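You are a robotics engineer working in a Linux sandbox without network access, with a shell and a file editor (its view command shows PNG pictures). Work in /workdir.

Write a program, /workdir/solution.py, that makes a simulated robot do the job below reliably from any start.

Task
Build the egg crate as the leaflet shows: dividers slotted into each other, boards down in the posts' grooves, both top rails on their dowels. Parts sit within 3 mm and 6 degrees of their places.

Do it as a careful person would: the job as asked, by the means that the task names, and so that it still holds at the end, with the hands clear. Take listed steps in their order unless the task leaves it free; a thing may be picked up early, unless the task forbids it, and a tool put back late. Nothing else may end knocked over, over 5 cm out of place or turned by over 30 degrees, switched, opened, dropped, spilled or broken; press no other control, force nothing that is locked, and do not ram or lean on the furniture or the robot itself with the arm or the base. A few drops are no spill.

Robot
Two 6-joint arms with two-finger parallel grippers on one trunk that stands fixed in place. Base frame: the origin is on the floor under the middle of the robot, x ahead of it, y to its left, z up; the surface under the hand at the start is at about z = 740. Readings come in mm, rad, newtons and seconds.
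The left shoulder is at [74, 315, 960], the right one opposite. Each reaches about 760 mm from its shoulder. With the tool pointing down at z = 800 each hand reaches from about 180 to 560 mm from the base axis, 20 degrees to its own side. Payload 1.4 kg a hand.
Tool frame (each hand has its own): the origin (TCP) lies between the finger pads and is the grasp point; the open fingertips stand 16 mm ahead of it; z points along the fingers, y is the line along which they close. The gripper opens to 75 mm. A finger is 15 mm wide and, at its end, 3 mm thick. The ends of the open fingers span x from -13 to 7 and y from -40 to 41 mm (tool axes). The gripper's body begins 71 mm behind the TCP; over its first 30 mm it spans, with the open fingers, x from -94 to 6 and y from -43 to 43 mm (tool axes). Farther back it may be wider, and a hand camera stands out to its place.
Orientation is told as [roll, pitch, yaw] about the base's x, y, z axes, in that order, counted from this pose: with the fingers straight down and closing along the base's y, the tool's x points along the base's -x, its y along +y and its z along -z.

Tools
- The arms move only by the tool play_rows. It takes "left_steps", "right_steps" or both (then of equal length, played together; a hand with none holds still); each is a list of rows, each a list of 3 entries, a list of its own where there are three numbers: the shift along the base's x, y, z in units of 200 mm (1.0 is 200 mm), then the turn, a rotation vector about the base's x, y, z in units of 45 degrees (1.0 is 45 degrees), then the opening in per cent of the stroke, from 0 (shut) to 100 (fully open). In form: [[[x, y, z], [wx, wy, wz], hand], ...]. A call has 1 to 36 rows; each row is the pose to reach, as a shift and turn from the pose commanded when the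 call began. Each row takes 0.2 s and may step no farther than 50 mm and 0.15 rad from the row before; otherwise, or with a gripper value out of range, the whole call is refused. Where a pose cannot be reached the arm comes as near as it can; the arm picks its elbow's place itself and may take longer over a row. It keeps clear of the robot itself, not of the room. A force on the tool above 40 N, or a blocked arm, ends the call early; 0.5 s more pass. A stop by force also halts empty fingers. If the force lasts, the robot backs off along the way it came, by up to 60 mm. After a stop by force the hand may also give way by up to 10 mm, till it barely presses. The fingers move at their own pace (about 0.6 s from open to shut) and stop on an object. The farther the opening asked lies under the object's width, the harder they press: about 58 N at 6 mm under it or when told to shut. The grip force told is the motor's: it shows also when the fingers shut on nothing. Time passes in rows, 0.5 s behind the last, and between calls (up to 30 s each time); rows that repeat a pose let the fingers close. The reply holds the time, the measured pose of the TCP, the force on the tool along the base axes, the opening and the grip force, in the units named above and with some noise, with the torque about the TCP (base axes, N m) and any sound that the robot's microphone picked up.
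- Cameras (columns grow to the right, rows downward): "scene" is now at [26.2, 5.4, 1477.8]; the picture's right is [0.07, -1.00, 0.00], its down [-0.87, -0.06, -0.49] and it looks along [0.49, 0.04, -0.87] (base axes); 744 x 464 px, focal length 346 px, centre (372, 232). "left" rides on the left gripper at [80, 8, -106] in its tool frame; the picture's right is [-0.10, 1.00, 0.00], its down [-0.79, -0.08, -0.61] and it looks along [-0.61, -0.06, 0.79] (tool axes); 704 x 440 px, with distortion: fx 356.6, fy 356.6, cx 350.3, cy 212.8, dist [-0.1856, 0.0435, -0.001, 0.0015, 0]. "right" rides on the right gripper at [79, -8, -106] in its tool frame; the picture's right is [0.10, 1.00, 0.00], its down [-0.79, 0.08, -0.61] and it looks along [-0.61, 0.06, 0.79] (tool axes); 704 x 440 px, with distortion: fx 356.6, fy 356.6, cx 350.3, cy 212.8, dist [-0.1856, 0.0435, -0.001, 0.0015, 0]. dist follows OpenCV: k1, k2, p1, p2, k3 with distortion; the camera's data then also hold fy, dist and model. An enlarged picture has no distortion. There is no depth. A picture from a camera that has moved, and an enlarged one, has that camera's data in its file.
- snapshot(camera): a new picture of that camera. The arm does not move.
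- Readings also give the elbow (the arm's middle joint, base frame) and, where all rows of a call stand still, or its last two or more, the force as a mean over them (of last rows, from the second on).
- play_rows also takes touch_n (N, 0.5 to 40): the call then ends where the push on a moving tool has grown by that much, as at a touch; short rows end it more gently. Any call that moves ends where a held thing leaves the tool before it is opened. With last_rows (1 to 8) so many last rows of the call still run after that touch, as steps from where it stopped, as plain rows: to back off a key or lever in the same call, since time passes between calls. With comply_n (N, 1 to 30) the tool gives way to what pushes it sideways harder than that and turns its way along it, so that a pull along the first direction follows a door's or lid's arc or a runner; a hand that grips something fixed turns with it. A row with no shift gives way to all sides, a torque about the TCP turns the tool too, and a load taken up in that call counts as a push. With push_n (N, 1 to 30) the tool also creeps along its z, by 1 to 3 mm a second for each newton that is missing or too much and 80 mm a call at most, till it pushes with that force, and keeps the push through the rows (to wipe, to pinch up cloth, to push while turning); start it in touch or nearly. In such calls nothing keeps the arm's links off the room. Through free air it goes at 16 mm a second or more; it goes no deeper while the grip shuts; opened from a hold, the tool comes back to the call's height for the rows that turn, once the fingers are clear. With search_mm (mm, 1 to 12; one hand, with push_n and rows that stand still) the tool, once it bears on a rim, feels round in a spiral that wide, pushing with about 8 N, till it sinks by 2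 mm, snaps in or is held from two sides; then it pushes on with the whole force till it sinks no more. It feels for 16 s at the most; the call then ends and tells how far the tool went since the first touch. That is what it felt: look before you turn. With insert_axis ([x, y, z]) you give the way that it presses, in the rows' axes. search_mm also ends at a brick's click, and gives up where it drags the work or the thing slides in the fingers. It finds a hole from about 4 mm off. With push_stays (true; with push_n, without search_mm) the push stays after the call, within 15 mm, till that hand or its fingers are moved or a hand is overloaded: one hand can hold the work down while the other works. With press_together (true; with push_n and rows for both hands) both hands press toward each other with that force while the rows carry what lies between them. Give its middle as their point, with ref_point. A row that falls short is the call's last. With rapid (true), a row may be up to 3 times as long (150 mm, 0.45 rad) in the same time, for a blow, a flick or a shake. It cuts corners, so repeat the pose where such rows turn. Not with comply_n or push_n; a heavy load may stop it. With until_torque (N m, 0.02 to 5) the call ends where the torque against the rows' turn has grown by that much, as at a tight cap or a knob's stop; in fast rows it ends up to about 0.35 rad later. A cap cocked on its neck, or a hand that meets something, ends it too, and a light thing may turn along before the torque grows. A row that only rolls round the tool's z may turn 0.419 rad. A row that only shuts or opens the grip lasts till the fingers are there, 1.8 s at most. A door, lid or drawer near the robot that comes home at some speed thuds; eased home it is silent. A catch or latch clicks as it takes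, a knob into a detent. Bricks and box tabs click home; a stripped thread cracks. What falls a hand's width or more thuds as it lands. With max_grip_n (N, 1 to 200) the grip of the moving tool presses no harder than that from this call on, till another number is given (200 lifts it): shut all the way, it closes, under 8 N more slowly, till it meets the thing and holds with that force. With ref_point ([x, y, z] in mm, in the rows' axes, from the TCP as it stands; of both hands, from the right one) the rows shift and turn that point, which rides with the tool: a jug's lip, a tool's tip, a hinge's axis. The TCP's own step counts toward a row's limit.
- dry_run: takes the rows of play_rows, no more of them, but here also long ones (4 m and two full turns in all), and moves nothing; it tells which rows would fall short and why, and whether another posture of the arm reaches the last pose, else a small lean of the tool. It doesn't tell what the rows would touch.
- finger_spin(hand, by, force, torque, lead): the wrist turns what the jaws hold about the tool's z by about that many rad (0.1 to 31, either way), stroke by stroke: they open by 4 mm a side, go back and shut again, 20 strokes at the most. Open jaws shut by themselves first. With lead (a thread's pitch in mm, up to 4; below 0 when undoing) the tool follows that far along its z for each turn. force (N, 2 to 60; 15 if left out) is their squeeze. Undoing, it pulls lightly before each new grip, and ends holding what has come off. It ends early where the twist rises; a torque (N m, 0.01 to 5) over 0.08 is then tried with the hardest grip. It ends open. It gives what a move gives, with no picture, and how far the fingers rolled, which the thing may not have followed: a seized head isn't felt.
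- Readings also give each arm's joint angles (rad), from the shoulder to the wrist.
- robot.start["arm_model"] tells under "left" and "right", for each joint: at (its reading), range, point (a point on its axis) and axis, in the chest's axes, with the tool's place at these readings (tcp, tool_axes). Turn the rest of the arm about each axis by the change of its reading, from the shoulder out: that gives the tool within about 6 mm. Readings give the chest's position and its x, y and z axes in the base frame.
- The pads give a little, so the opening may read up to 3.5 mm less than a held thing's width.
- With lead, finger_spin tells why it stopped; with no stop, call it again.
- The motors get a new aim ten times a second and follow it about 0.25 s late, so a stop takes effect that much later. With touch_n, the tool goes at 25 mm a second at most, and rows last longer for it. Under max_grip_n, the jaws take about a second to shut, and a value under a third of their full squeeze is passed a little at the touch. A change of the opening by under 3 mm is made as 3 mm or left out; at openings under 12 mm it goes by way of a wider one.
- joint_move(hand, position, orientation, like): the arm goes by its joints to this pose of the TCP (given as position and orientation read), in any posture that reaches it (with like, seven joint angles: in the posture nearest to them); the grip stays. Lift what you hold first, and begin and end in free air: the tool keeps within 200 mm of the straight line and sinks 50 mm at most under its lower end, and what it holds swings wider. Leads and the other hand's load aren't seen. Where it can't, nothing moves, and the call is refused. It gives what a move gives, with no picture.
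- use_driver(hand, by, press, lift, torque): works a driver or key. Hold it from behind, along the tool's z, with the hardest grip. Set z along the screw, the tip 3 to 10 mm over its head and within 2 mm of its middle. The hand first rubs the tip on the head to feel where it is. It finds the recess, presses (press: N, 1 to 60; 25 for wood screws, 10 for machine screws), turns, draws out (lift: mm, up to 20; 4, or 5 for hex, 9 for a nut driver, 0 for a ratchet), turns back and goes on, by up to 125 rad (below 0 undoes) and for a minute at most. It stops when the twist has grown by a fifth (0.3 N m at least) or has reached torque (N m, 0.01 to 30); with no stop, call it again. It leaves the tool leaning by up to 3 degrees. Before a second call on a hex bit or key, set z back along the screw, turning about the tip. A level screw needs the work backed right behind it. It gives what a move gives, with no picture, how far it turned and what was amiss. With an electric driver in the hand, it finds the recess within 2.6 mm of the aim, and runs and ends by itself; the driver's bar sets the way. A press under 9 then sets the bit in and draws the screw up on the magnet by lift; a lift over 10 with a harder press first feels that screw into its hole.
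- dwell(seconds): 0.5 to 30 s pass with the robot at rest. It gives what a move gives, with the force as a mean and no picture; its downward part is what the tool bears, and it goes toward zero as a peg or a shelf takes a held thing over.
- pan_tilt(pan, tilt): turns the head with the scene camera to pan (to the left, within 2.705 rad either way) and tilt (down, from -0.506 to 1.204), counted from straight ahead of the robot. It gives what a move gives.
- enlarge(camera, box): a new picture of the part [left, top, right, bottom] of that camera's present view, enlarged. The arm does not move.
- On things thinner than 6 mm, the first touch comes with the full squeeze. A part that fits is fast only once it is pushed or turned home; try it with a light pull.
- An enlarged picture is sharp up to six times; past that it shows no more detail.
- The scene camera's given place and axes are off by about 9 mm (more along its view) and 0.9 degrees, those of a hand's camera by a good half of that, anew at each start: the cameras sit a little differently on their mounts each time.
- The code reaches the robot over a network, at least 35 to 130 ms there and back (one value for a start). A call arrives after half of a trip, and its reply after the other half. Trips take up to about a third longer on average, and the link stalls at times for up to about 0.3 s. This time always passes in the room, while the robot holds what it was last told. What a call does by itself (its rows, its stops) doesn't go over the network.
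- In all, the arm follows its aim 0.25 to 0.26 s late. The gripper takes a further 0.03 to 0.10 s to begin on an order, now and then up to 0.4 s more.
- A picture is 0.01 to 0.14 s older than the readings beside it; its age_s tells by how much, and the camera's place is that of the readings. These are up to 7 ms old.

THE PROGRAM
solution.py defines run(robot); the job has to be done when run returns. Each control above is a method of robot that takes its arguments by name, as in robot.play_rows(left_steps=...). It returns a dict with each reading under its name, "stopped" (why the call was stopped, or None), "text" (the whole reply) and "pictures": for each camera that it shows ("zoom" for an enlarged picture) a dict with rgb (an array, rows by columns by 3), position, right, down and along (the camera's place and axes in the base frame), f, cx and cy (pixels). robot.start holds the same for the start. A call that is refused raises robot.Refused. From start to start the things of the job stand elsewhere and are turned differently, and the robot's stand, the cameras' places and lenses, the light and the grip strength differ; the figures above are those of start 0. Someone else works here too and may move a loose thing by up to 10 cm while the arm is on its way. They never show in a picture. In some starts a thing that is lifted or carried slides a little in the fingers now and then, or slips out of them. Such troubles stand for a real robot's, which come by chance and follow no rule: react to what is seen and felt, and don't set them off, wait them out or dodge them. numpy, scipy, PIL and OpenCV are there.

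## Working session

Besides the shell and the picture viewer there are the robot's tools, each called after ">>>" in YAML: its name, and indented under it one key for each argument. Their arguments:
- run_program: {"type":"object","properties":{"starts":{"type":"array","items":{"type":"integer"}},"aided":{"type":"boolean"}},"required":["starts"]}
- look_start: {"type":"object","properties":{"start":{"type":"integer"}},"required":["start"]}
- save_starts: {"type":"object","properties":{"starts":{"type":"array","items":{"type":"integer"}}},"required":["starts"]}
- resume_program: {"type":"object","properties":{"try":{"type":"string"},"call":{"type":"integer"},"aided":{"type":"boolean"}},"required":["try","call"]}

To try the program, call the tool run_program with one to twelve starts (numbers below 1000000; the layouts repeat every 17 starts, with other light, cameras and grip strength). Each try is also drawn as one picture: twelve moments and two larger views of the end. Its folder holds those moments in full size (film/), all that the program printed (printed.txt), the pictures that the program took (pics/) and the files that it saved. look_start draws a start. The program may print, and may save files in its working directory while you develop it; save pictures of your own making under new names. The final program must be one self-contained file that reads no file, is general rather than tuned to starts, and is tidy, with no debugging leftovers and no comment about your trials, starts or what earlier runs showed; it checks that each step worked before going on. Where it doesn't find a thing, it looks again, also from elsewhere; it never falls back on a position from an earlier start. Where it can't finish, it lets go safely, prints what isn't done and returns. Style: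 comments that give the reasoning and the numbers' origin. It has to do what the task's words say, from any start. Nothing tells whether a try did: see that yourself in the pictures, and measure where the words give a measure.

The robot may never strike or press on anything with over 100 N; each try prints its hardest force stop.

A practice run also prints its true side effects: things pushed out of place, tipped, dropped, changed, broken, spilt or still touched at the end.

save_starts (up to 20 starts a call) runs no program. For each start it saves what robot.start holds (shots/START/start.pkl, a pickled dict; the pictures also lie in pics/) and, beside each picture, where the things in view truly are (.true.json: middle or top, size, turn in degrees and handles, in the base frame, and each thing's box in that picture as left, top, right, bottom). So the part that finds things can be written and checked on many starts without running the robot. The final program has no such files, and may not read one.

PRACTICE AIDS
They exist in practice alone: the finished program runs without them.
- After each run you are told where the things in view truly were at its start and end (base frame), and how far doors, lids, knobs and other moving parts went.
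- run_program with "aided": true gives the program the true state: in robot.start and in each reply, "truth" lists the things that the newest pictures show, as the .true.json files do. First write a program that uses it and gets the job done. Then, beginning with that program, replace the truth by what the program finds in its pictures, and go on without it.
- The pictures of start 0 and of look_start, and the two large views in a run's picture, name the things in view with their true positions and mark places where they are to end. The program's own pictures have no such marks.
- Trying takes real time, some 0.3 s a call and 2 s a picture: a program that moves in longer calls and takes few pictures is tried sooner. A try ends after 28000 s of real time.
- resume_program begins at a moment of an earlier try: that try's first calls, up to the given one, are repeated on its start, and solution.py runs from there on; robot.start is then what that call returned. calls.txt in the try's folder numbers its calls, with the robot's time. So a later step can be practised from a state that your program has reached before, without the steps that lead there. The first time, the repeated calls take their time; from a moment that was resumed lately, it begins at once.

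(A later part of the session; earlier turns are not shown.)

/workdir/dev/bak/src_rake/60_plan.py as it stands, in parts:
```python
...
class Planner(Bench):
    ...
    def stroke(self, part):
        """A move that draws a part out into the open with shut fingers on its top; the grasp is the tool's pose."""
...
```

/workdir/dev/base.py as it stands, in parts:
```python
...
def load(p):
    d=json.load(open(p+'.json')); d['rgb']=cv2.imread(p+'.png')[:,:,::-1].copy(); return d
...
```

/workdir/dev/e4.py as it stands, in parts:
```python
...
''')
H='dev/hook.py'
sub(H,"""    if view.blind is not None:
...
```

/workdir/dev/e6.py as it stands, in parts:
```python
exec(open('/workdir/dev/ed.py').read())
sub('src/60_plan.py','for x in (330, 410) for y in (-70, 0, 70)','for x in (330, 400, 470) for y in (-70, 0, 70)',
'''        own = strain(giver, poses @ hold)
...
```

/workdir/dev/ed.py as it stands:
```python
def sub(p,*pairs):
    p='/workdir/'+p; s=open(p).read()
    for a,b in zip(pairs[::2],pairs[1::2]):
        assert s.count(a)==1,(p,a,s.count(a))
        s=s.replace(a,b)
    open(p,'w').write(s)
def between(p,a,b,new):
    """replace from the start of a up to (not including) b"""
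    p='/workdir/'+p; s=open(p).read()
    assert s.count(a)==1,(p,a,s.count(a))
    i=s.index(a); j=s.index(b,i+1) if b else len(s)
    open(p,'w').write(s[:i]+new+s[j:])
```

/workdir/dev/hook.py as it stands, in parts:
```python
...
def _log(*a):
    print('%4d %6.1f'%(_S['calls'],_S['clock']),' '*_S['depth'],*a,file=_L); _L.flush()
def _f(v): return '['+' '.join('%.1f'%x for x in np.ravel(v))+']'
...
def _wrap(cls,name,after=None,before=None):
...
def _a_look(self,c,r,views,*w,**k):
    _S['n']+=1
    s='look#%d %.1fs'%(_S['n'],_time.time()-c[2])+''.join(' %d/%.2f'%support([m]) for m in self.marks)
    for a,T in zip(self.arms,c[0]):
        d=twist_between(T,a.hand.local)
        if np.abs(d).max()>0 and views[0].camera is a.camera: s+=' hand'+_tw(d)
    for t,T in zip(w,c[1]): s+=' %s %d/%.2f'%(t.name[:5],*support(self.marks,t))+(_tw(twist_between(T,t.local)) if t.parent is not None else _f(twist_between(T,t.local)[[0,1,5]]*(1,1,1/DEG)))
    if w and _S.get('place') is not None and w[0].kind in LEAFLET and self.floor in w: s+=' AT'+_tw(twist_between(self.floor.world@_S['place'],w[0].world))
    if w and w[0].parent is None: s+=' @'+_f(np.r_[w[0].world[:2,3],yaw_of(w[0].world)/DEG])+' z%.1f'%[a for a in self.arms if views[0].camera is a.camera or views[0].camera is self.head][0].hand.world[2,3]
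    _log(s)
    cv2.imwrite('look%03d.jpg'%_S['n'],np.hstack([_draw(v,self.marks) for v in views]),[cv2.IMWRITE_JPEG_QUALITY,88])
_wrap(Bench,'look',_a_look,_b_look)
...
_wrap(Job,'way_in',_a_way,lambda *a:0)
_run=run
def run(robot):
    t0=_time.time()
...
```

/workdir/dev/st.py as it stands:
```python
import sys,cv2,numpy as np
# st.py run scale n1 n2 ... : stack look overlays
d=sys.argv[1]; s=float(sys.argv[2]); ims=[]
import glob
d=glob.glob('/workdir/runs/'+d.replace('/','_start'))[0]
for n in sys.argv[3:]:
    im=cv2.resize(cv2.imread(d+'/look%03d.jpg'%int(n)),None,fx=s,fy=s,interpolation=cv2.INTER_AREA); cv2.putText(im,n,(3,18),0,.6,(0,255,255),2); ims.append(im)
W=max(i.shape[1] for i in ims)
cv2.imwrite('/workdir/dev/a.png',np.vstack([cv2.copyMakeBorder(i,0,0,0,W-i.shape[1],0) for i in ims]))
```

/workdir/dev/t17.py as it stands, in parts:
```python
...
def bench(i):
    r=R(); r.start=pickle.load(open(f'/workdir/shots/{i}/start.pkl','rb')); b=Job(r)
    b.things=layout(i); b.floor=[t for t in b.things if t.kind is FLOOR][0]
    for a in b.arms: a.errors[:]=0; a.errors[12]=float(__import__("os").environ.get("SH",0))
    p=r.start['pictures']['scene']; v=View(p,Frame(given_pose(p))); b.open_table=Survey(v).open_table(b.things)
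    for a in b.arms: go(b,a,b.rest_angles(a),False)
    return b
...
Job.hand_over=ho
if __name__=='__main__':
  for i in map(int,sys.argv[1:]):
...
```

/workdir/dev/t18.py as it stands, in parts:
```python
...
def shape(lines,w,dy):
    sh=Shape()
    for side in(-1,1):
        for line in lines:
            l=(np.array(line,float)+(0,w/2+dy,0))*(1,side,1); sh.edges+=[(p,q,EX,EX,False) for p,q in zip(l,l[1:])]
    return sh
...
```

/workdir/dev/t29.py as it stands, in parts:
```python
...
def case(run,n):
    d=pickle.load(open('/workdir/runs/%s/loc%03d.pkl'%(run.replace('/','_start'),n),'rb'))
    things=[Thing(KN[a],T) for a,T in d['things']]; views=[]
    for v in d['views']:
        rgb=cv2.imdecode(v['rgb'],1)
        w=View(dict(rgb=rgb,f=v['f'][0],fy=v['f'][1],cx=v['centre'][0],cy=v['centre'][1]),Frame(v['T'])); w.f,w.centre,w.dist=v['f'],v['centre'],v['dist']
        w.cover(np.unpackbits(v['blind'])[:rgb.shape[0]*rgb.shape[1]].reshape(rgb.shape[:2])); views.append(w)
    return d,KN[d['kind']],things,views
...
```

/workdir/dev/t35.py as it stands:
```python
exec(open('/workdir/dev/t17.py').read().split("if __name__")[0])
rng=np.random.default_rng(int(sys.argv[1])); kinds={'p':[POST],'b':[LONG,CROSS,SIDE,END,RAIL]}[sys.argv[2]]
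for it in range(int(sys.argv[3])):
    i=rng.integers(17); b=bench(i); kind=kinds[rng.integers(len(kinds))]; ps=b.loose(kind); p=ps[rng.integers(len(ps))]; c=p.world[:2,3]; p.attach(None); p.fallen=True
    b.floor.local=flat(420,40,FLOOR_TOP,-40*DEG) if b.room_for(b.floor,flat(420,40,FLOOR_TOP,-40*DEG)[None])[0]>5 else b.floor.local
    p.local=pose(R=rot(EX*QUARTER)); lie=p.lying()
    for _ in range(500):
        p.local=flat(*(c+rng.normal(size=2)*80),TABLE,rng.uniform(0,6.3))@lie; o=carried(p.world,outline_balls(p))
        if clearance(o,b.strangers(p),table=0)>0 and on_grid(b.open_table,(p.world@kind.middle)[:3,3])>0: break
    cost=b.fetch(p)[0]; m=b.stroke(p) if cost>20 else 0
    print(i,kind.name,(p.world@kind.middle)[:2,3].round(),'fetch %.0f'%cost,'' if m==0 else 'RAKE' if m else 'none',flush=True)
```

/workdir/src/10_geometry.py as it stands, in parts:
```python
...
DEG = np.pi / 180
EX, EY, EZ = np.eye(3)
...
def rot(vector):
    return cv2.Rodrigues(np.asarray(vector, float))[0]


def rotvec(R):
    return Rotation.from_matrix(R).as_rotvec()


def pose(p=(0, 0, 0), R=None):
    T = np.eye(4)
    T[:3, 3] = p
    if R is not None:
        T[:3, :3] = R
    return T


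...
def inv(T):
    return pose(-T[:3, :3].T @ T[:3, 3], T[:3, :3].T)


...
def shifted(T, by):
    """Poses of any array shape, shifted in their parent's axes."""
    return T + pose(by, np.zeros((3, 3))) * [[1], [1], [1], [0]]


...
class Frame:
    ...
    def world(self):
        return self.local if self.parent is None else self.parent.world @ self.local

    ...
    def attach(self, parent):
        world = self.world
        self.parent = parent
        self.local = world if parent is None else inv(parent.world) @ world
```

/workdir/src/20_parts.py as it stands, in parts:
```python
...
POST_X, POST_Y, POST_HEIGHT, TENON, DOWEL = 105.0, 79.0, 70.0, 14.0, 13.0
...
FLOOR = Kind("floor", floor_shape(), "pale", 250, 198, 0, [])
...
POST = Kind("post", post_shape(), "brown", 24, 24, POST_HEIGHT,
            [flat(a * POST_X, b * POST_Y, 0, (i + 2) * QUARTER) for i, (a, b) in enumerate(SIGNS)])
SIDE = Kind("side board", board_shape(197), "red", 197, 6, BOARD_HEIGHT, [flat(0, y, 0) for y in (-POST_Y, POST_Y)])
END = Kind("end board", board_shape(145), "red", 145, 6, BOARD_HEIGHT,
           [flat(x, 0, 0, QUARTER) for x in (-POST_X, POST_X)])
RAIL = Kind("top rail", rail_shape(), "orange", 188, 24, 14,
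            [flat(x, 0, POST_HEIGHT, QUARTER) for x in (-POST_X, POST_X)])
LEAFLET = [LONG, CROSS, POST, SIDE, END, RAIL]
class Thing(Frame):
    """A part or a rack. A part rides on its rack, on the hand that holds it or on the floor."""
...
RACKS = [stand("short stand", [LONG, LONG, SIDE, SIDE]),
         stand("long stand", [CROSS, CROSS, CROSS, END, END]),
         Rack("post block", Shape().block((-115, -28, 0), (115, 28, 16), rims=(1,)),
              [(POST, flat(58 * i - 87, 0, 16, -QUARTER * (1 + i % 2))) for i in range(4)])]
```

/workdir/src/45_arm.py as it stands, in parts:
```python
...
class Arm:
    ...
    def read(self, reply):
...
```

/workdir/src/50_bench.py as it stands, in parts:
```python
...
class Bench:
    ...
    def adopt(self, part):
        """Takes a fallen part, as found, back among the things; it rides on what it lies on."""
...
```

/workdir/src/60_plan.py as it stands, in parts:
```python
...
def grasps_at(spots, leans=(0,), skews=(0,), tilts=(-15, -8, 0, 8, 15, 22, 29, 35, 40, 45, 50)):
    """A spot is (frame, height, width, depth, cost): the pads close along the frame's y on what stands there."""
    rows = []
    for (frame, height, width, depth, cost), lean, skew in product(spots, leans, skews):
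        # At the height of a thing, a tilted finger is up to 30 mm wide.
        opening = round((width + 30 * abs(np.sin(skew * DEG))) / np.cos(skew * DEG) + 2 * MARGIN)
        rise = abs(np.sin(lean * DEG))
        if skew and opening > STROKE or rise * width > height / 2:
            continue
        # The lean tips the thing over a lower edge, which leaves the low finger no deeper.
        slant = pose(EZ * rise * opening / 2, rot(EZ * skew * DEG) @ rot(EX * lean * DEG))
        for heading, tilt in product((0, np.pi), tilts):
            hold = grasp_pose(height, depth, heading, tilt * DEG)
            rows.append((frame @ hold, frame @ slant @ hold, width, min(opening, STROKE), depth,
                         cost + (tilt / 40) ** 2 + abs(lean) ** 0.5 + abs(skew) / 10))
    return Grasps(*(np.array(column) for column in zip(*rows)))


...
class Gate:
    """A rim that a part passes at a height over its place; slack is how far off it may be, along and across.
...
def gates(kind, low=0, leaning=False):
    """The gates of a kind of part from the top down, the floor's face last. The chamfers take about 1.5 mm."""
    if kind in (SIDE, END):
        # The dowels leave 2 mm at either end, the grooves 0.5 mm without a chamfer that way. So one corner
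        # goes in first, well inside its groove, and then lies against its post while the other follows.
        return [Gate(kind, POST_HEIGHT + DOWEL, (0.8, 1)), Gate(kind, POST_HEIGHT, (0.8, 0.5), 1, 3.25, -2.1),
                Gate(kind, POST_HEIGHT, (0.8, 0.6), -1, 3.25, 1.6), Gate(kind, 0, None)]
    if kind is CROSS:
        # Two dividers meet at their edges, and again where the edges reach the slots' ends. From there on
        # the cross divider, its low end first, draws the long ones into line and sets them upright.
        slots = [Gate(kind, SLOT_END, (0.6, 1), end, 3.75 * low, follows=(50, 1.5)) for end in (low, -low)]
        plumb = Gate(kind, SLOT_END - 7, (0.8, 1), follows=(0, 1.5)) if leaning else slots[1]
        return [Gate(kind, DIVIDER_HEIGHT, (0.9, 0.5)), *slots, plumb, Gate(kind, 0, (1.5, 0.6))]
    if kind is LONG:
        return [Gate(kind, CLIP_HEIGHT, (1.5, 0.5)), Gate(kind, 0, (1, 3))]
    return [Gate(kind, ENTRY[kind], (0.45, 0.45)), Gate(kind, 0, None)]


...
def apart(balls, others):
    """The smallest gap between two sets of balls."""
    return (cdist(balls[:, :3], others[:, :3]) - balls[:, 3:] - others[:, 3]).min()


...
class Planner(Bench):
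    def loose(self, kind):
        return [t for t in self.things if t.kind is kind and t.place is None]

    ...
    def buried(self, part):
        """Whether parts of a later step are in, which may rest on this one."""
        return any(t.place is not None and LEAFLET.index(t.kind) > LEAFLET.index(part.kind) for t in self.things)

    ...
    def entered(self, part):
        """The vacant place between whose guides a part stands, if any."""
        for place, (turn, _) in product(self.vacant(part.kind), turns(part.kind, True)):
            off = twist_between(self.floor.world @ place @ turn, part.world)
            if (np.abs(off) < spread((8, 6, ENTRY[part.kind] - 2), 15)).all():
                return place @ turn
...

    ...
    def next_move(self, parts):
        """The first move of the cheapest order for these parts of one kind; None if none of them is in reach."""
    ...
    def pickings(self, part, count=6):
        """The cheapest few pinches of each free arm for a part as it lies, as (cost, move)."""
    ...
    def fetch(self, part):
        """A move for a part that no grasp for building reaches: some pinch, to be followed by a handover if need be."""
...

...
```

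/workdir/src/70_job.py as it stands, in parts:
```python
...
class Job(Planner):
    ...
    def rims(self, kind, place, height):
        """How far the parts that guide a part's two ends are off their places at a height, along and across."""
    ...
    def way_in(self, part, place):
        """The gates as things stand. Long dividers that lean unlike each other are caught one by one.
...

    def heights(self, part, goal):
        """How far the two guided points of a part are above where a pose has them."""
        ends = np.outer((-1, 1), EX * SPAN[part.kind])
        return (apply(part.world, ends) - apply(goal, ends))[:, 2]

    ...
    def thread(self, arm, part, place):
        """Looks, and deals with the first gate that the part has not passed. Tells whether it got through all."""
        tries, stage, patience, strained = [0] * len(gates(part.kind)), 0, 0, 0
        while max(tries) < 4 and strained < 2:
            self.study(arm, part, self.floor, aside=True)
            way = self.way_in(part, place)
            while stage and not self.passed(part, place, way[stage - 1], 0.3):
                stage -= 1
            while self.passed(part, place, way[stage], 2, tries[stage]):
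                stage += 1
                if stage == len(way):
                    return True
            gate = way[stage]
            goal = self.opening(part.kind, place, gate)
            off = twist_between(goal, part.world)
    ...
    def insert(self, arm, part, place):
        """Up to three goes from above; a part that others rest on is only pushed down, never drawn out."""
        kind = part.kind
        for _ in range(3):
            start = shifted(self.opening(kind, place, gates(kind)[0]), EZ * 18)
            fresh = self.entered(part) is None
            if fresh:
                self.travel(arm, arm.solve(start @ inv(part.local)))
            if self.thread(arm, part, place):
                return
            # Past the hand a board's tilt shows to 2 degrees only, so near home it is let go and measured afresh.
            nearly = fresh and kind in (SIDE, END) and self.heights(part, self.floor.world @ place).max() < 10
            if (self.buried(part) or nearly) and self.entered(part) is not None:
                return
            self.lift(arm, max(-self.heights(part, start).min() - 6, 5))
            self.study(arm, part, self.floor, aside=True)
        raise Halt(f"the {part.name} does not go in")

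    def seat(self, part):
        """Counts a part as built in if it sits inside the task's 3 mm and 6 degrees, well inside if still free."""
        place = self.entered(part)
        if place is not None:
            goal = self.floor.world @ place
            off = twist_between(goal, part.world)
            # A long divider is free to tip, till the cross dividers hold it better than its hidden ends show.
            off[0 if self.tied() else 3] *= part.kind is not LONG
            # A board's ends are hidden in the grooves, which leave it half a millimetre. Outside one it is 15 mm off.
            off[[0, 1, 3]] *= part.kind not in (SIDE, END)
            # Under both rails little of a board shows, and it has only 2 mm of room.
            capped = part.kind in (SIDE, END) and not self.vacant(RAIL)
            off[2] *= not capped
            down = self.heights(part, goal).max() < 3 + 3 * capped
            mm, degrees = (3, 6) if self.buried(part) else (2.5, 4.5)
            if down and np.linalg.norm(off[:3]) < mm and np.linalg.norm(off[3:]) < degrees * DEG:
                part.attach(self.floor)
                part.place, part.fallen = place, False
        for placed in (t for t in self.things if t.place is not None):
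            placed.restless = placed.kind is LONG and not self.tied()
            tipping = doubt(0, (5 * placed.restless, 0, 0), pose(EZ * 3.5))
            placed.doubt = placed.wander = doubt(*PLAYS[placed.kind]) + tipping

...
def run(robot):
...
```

View /workdir/dev/a.png

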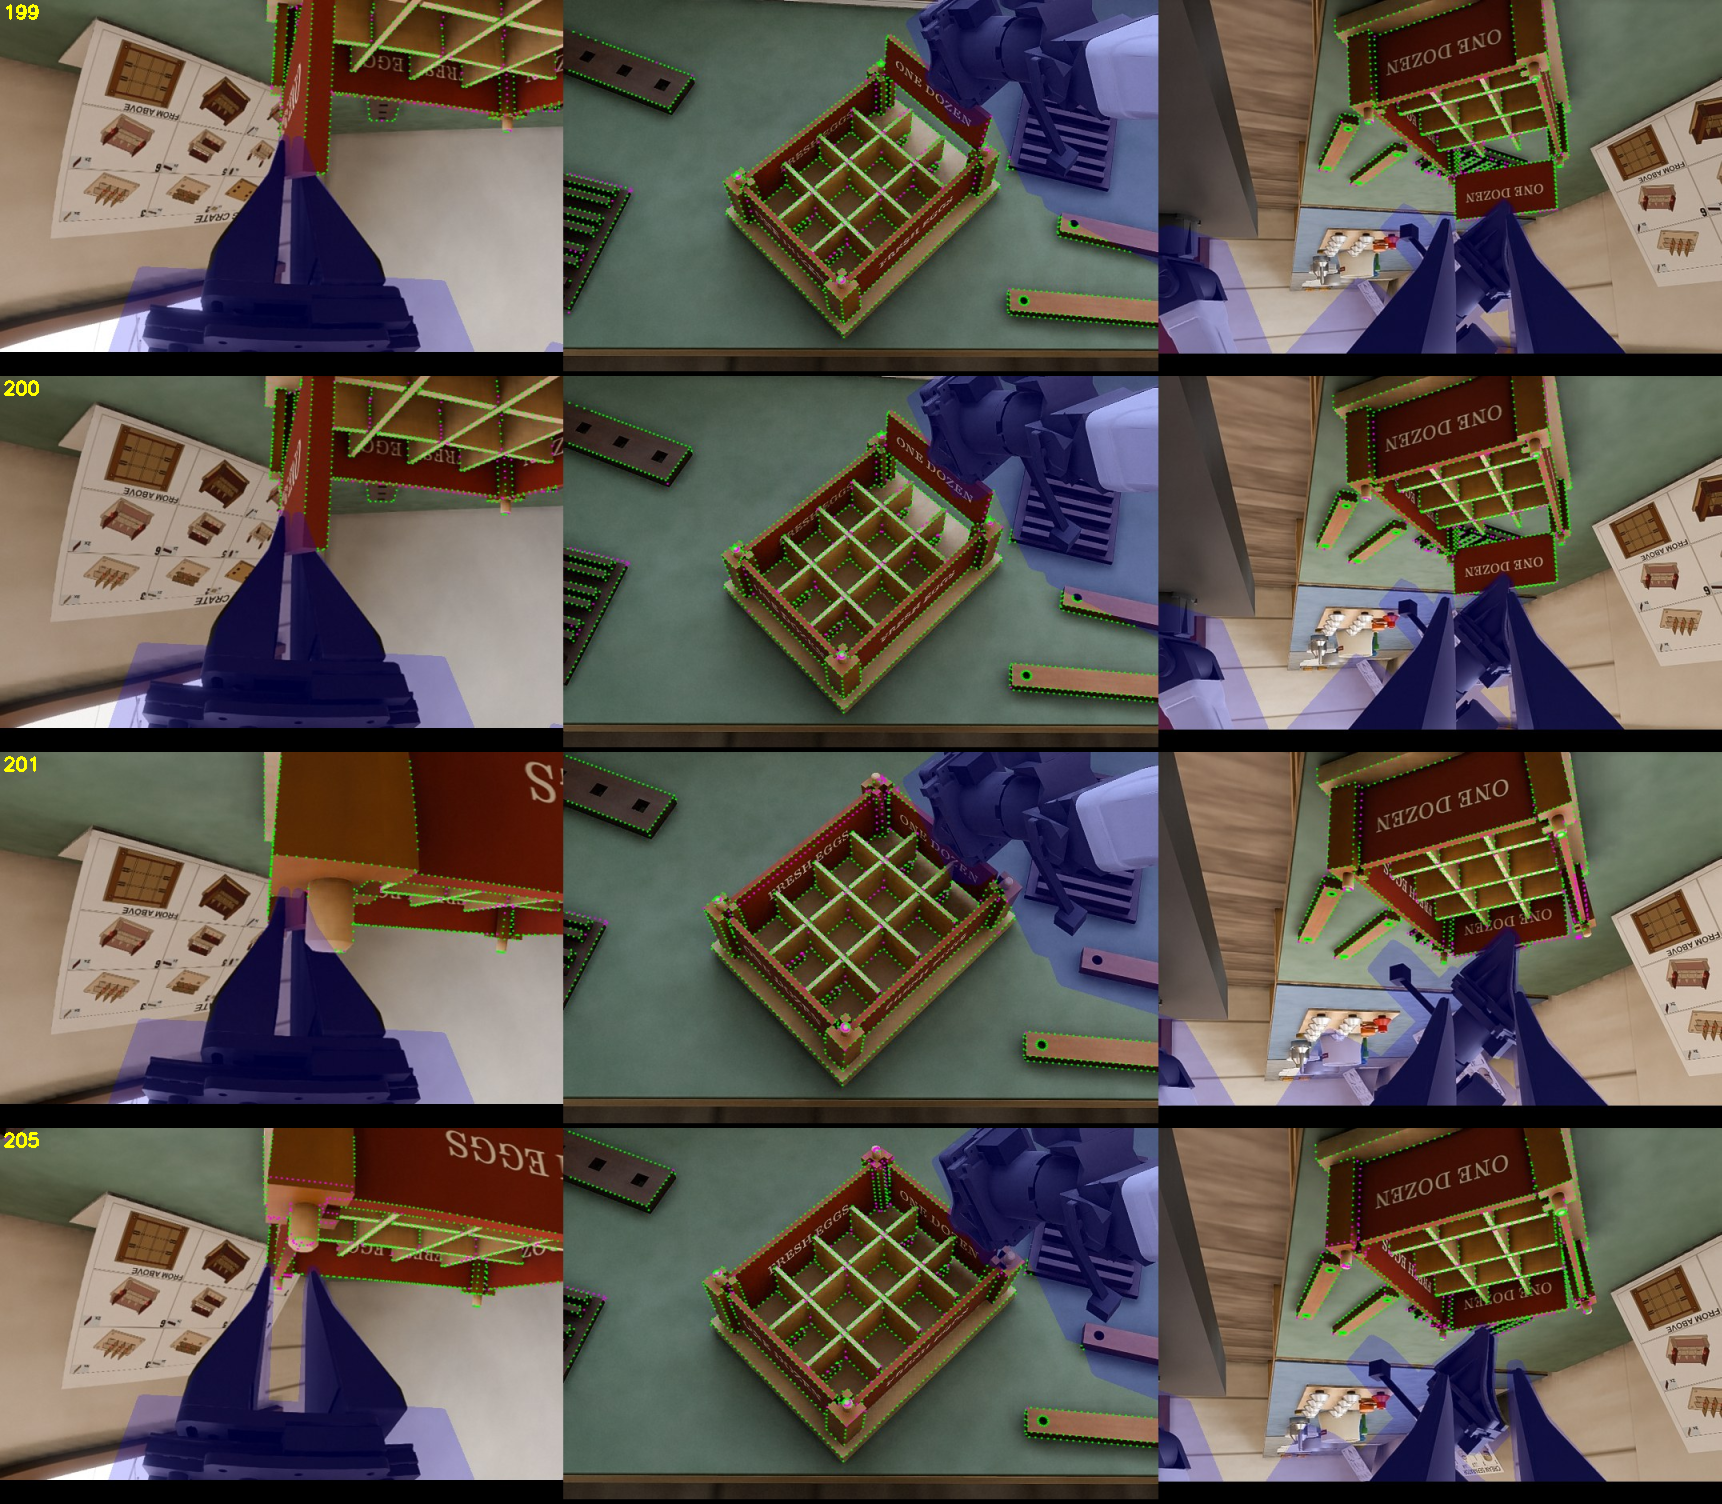

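```bash
cd /workdir && cat dev/raw.py; python3 - <<'E'
import cv2,numpy as np
d='runs/029_start84/'
rows=[]
for n in (196,197,198,199,200,201):
    im=cv2.imread(d+'look%03d.jpg'%n)
    a=im[20:160,704+360:704+470]; b=im[140:290,704+744+350:704+744+540]; c=im[110:230,704+490:704+580]
    f=lambda x:cv2.resize(x,None,fx=450/x.shape[0],fy=450/x.shape[0],interpolation=cv2.INTER_CUBIC)[:450]
    r=np.hstack([f(a),f(b)]); cv2.putText(r,str(n),(3,20),0,.7,(0,255,255),2); rows.append(r)
cv2.imwrite('dev/a.png',np.hstack([np.vstack(rows[:3]),np.vstack(rows[3:])]))
E
sed -n 296,318p src/70_job.py
```

```text
import cv2,numpy as np,glob,sys,os
# raw.py run/start width cols call... : the raw pictures of snapshot/enlarge calls
d='/workdir/runs/'+sys.argv[1].replace('/','_start'); W=int(sys.argv[2]); C=int(sys.argv[3])
calls=[int(l.split()[0]) for l in open(d+'/calls.txt') if l.split()[-1] in('snapshot','enlarge')]
files=sorted(glob.glob(d+'/pics/*.png'),key=lambda f:int(os.path.basename(f).split('_')[0]))
files=files[len(files)-len(calls):]
ims=[]
for n in map(int,sys.argv[4:]):
    im=cv2.imread(files[calls.index(n)]); im=(255*(im/255.)**.7).astype(np.uint8); im=cv2.resize(im,(W,W*5//8),interpolation=cv2.INTER_CUBIC)
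    cv2.putText(im,str(n),(3,18),0,.6,(0,255,255),2); ims.append(im)
while len(ims)%C: ims.append(ims[0]*0)
cv2.imwrite('/workdir/dev/a.png',np.vstack([np.hstack(ims[k:k+C]) for k in range(0,len(ims),C)]))
        Joints break free at different moments, so a straight start strays by more than the chamfers take.
        Also gives the measure for settling there, and the part's rise per radian of that pitch."""
        q = arm.solve(shifted(goal, -EZ * 0.7) @ inv(part.local))
        swing = point_slopes(arm.links(q), goal[:3, 3])[0, :, 1]
        ends = np.outer((-1, 1), EX * SPAN[part.kind]) - EZ * TENON * (part.kind is POST)
        measure = gauge(part.local, ends, (*gate.slack, 1.3), (1.2, 1.5, 1.2), goal[:3, :3].T @ swing / swing[2])
        return arm.links(q + np.eye(6)[1] * (HOVER + 0.7) / swing[2])[-1], measure, swing[2]

    def lower(self, arm, part, goal, force=4.0):
        """Takes the held part down to a pose in short steps, pushing where its guides hold it back."""
        for _ in range(8):
            start = self.heights(part, goal).mean()
            if start < 2:
                break
            step = shifted(goal, EZ * max(start - 16, 0) * (start > 20))
            arm.glide(step @ inv(part.local), 40)
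            if self.heights(part, step).mean() > 3:
                arm.glide(step @ inv(part.local), 40, push=arm.pressing(-EZ * force, part.world[:3, 3]))
                arm.play([arm.q])
            if start - self.heights(part, goal).mean() < 1:
                break

    def press(self, arm, part, force):
```

View /workdir/dev/a.png

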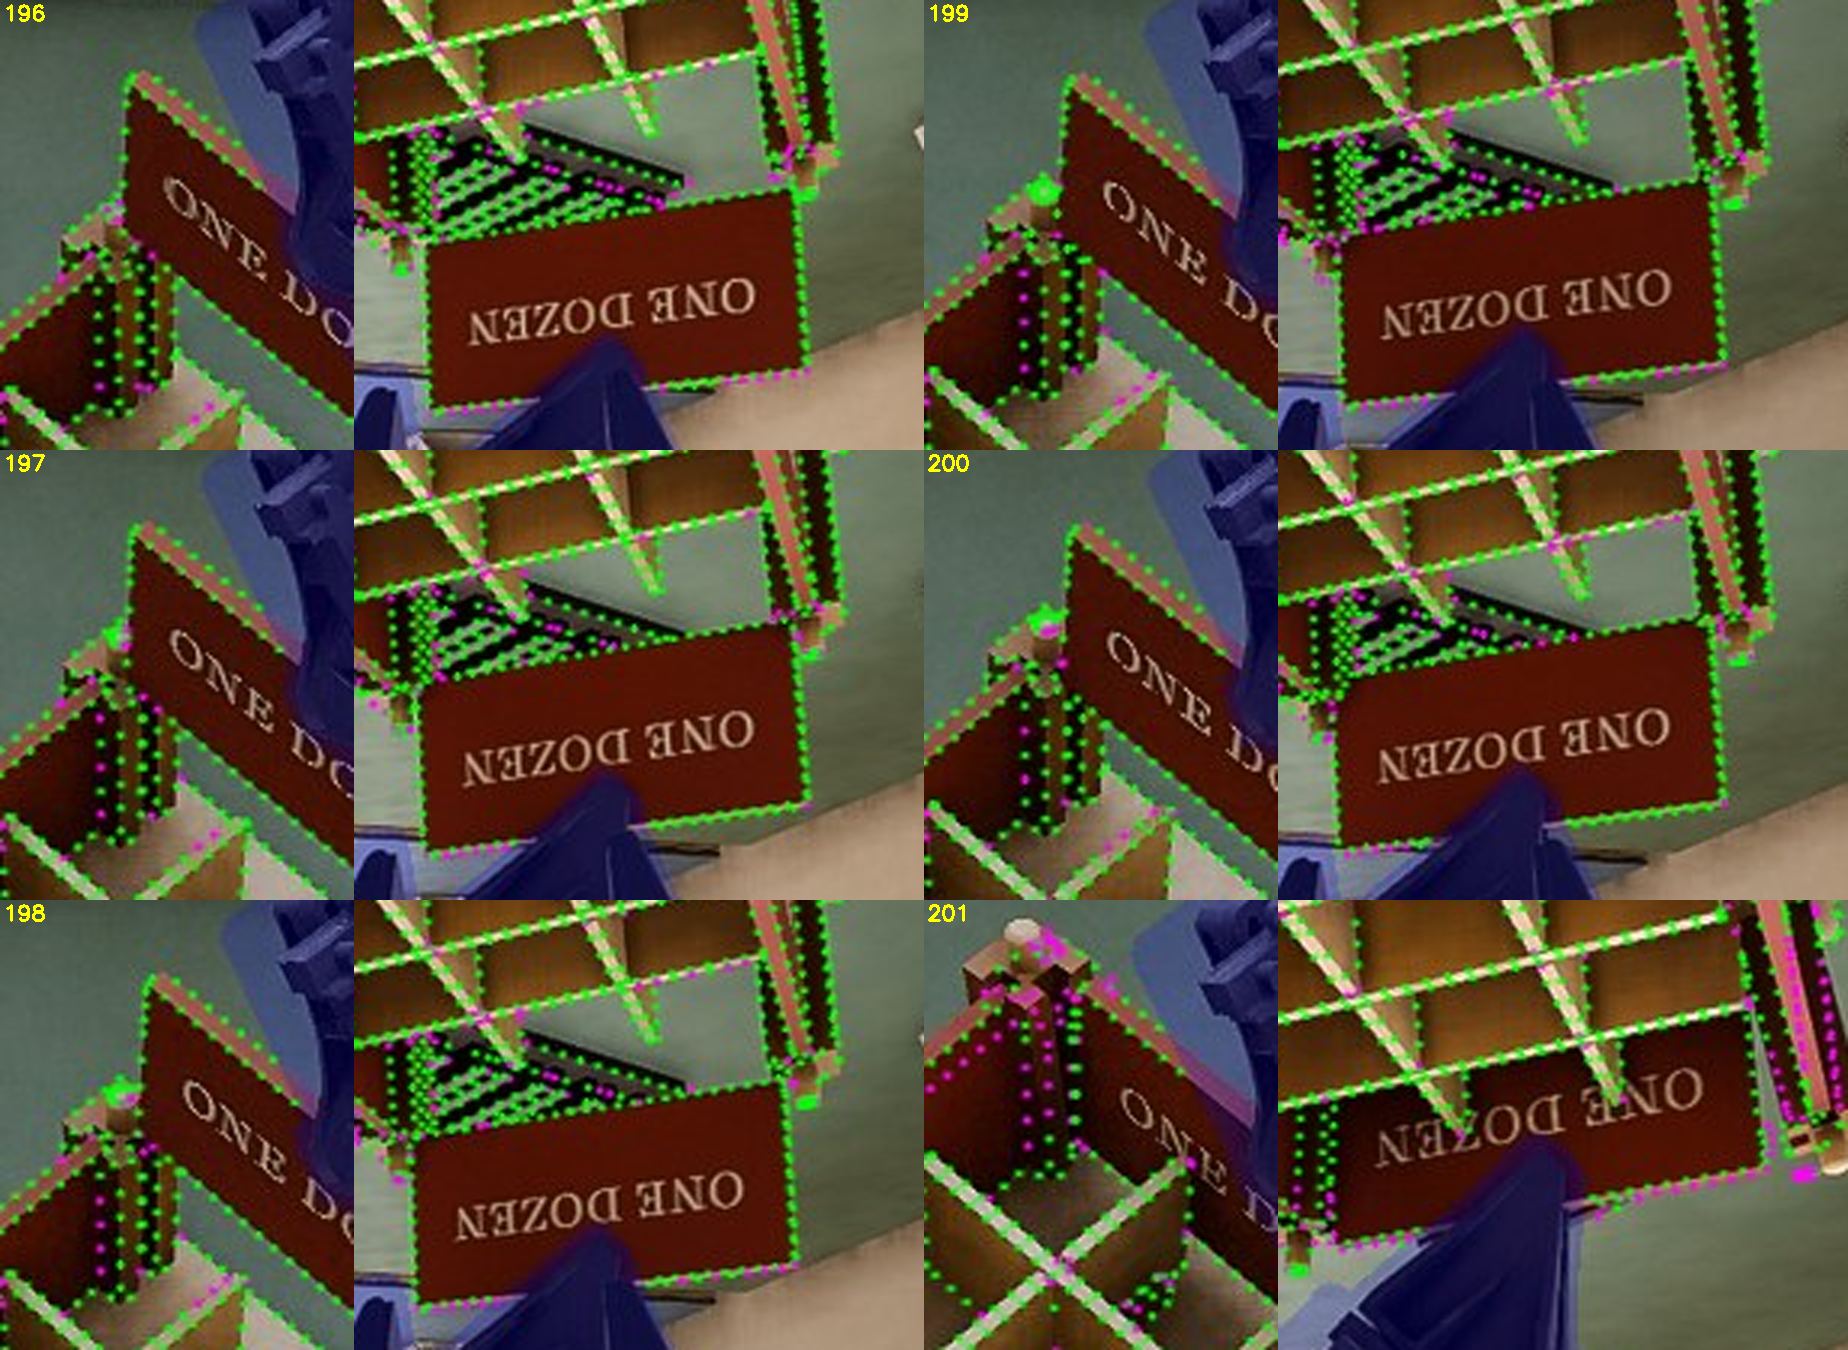

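```bash
cd /workdir && python3 dev/st.py 029/83 0.75 214 216 217 228; grep -E "gripped|errors|fingers " runs/029_start83/log.txt | sed -n '1,4p;19,30p' | cut -c1-200; grep -E "gripped" runs/02[57]_start{15,32,49}/log.txt 2>/dev/null | grep "w24 d10" | cut -c1-200
```

```text
  13   18.9    fingers 0.9 [-0.4 0.2 10.6 0.0 0.0 0.0]
  20   37.2    fingers 0.87 [2.8 1.5 2.1 0.0 0.0 0.0]
  25   52.4   left errors [-1.4 -0.4 -0.4 -0.7 0.4 4.6 0.0 0.0 -0.0 0.5 -0.0 -0.0] [-4.1 -3.7 -1.4 -0.1 -0.0 -0.1] [0.1 -0.6 0.2 -0.1 -0.7 0.6]
  25   52.4   right errors [-1.7 0.4 0.3 0.7 2.0 3.1 0.0 0.0 0.0 0.4 0.0 -0.0] [-5.9 -5.3 2.4 0.0 -0.2 -0.1] [-0.3 -0.2 -0.6 0.3 -0.5 0.4]
1131 1184.4    gripped 23.0 w24 d10 cost 0.0 q [7.1 19.9 49.9 19.6 -2.2 -87.4]
1230 1289.2    grip RAISED Halt the fingers closed to 0.0 mm on the top rail
1287 1368.0    grip RAISED Halt the fingers did not get round the top rail
1331 1431.8    grip RAISED Halt the fingers closed to 0.0 mm on the top rail
1389 1511.2    grip RAISED Halt the fingers did not get round the top rail
1433 1574.9    grip RAISED Halt the fingers closed to 0.0 mm on the top rail
1492 1654.1    grip RAISED Halt the fingers did not get round the top rail
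1544 1730.2    grip RAISED Halt the fingers did not get round the top rail
1587 1792.8    grip RAISED Halt the fingers closed to 0.0 mm on the top rail
1671 1921.0    grip RAISED Halt the fingers did not get round the top rail
1728 2001.6    grip RAISED Halt the fingers did not get round the top rail
1773 2070.8    grip RAISED Halt the fingers closed to 0.0 mm on the top rail
```

View /workdir/dev/a.png

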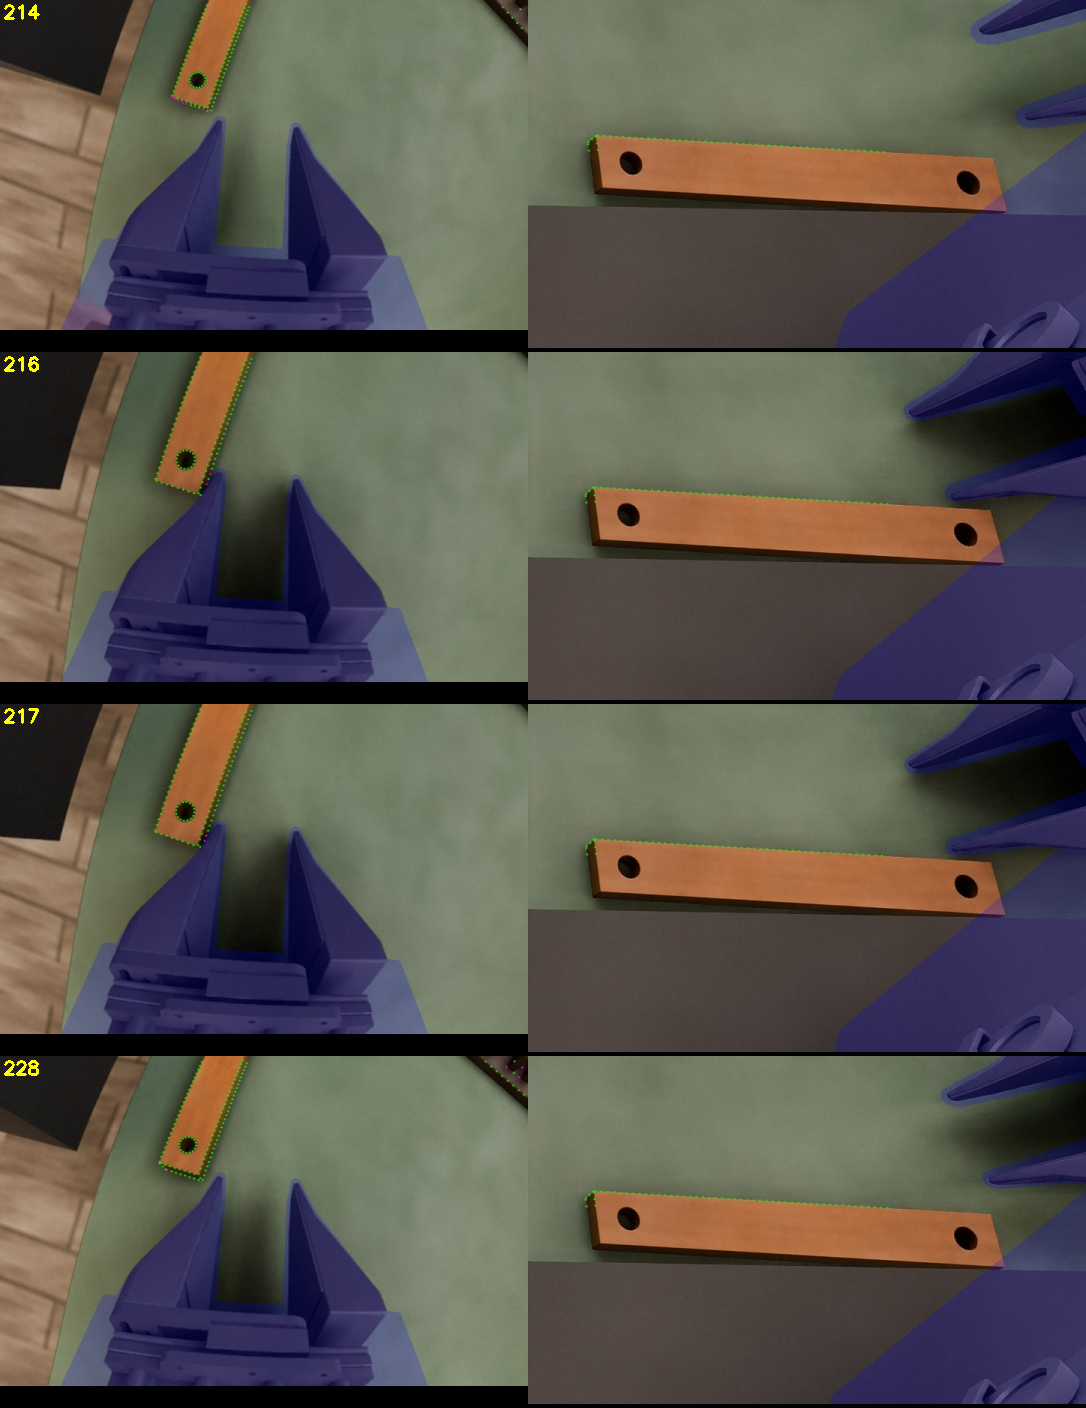

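```bash
cd /workdir && export OMP_NUM_THREADS=1 && python3 - <<'E'
import sys; sys.path.insert(0,'dev')
from ed import *
sub('src/60_plan.py',
'''        # The lean tips the thing over a lower edge, which leaves the low finger no deeper.
        slant = pose(EZ * rise * opening / 2, rot(EZ * skew * DEG) @ rot(EX * lean * DEG))
''','''        # The lean tips the thing over a lower edge, or about a higher point if that would put the pads over 3 mm
        # off their spot. It leaves the low finger no deeper.
        pivot = EZ * max(height - depth / 2 - 3 / max(rise, 1e-3), 0)
        slant = pose(pivot + EZ * rise * opening / 2, rot(EZ * skew * DEG) @ rot(EX * lean * DEG)) @ pose(-pivot)
''',
'''        # goes in first, well inside its groove, and then lies against its post while the other follows.
''','''        # goes in first, well inside its groove, and then lies against its post while the other follows.
        # That one is in by only 3 mm, which the posts' play would undo, so the board is centred before it goes on.
''',
'''                Gate(kind, POST_HEIGHT, (0.8, 0.6), -1, 3.25, 1.6), Gate(kind, 0, None)]''',
'''                Gate(kind, POST_HEIGHT, (0.8, 0.6), -1, 3.25, 1.6), Gate(kind, POST_HEIGHT - 11, (1, 2)),
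                Gate(kind, 0, None)]''')
sub('src/70_job.py',
'''    def heights(self, part, goal):''','''    def wedged(self, kind, place):
        """A board that has missed a groove drives its posts 5 mm or more apart."""
        return kind in (SIDE, END) and np.diff(self.rims(kind, place, POST_HEIGHT)[:, 0])[0] > 4.5

    def heights(self, part, goal):''',
'''            way = self.way_in(part, place)
''','''            if self.wedged(part.kind, place) and self.heights(part, self.floor.world @ place).max() < POST_HEIGHT:
                return False
            way = self.way_in(part, place)
''',
'''            if (self.buried(part) or nearly) and self.entered(part) is not None:''',
'''            if (self.buried(part) or nearly and not self.wedged(kind, place)) and self.entered(part) is not None:''',
'''            mm, degrees = (3, 6) if self.buried(part) else (2.5, 4.5)
            if down and np.linalg.norm(off[:3]) < mm and np.linalg.norm(off[3:]) < degrees * DEG:''',
'''            mm, degrees = (3, 6) if self.buried(part) else (2.5, 4.5)
            within = down and np.linalg.norm(off[:3]) < mm and np.linalg.norm(off[3:]) < degrees * DEG
            # Between boards a post is off only while one of them wedges it; the rails will prove it upright.
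            if within or part.kind is POST and self.buried(part):''')
sub('dev/hook.py',"_run=run\n","""def _a_wed(self,c,r,kind,place):
    if kind in(SIDE,END): _log('  posts',_f(self.rims(kind,place,POST_HEIGHT)),'WEDGED' if r else '')
_wrap(Job,'wedged',_a_wed,lambda *a:0)
_run=run
""")
E
awk 'length>120' src/*.py
cat > dev/t33.py <<'E'
exec(open('/workdir/dev/t17.py').read().split("if __name__")[0])
KN={k.name:k for k in LEAFLET+RACKS+[FLOOR]}
def state(run,n):
    d=pickle.load(open('/workdir/runs/%s/loc%03d.pkl'%(run.replace('/','_start'),n),'rb'))
    b=bench(int(run.split('/')[1])%17); b.things=[Thing(KN[a],T) for a,T in d['things']]; b.floor=b.things[0]; b.open_table=d['open']
    for t in b.things:
        if t.kind in LEAFLET:
            for r in b.things:
                if r.kind in RACKS and any(k is t.kind and np.linalg.norm((r.world@L-t.world)[:3,3])<8 for k,L in r.kind.stock): t.attach(r)
            if t.parent is None: b.seat(t)
    p=Thing(KN[d['kind']],d['T']); p.fallen=True; b.missing.append(p); b.adopt(p); return b,p
def tell(b,p):
    m=b.next_move([p]); s='next' if m else 'fetch'; m=m or b.fetch(p)
    if m is None: return 'NONE'
    g=m.grasp; D=inv(g.hold)@g.take
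    return '%s %s cost %.1f w%d d%d slant %s shift %s z %s at %s'%(s,m.arm.name,g.cost,g.width,g.depth,(rotvec(D[:3,:3])/DEG).round(),D[:3,3].round(),(p.world@g.take)[:3,2].round(1),g.take[:3,3].round())
if __name__=='__main__':
  for a in sys.argv[1:]:
    if ':' in a: run,n=a.split(':'); b,p=state(run,int(n))
    else:
        b=bench(15); p=min(b.loose(RAIL),key=lambda t:t.world[0,3]); p.local=shifted(p.local,EX*(float(a)-p.local[0,3]))
    print(a,p.name,[float(round(c,1)) for c,m in b.pickings(p)][::3],tell(b,p),flush=True)
E
(python3 dev/t33.py 028/63:3 028/64:3 028/67:3 028/67:6 201 196 & python3 dev/t33.py 028/69:3 028/72:3 028/65:3 191 186 181; wait)
(timeout 500 python3 - 1 p 40 > dev/o1.txt <<'E' &
exec(open('/workdir/dev/t35.py').read().replace("cost=b.fetch(p)[0]; m=b.stroke(p) if cost>20 else 0","cost=min([c for c,m in b.pickings(p)]+[1000]); m=0"))
E
timeout 500 python3 - 2 b 40 > dev/o2.txt <<'E'
exec(open('/workdir/dev/t35.py').read().replace("cost=b.fetch(p)[0]; m=b.stroke(p) if cost>20 else 0","cost=min([c for c,m in b.pickings(p)]+[1000]); m=0"))
E
wait); for f in dev/o1.txt dev/o2.txt; do wc -l < $f; awk '$NF>9' $f; done
```

```text
028/69:3 post [] NONE
028/63:3 long divider [8.3, 9.0] fetch left cost 2.3 w50 d18 slant [0. 0. 0.] shift [0. 0. 0.] z [ 0. -0. -1.] at [-91.  -1.  25.]
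028/72:3 cross divider [11.2, 11.4] fetch right cost 8.7 w4 d11 slant [ 29.  -4. -23.] shift [ 6.  8. -1.] z [ 0.3  0.8 -0.5] at [-84.   8.  39.]
028/65:3 post [2.2, 2.9] fetch left cost 1.3 w24 d18 slant [0. 0. 0.] shift [0. 0. 0.] z [ 0.5  0.  -0.9] at [0. 7. 2.]
028/64:3 long divider [6.1, 6.8, 10.2, 17.8] fetch left cost 2.8 w50 d18 slant [11.  0. 11.] shift [-0.  2.  0.] z [ 0.3 -0.8 -0.5] at [-98.  -7.  23.]
191 top rail [18.2, 29.0] fetch right cost 10.2 w24 d11 slant [-30.  -2.  20.] shift [ 5. -6. -1.] z [-0.5 -0.5 -0.7] at [86. -6. 23.]
028/67:3 long divider [1.2, 1.5, 7.4, 9.2] fetch left cost 1.2 w50 d18 slant [0. 0. 0.] shift [0. 0. 0.] z [ 0.1 -0.  -1. ] at [66.  0. 25.]
028/67:6 post [10.3, 11.1] fetch left cost 8.7 w24 d18 slant [-34.   4. -15.] shift [-8. -8. -2.] z [ 0.6 -0.4 -0.7] at [-17.  -8.   9.]
186 top rail [32.2] fetch right cost 11.3 w24 d11 slant [-34.  -4.  15.] shift [ 8. -8. -2.] z [-0.6 -0.5 -0.7] at [85. -8. 26.]
201 top rail [12.3, 20.3, 5.7, 5.9] next right cost 4.2 w24 d10 slant [14. -0. -4.] shift [-1.  5. -4.] z [-0.2 -0.3 -0.9] at [31. -5. 25.]
181 top rail [] NONE
196 top rail [19.8, 25.6, 11.6, 15.3] fetch left cost 8.2 w24 d11 slant [20.  2.  1.] shift [-5.  6. -3.] z [-0.4 -0.6 -0.7] at [60. -6. 24.]
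40
2 post [717. 430.] fetch 1000 
11 post [325. 600.] fetch 12 
12 post [709. 419.] fetch 12 
5 post [684. 415.] fetch 1000 
0 post [749. 180.] fetch 10 
12 post [736. 393.] fetch 13 
2 post [710. 431.] fetch 1000 
40
14 cross divider [ 662. -342.] fetch 1000 
16 end board [ 663. -151.] fetch 1000 
7 side board [179. 233.] fetch 1000 
4 side board [379. 545.] fetch 10 
15 side board [249. 451.] fetch 1000 
11 end board [ 583. -467.] fetch 1000 
7 end board [676. -71.] fetch 11 
1 cross divider [696. -10.] fetch 1000 
```

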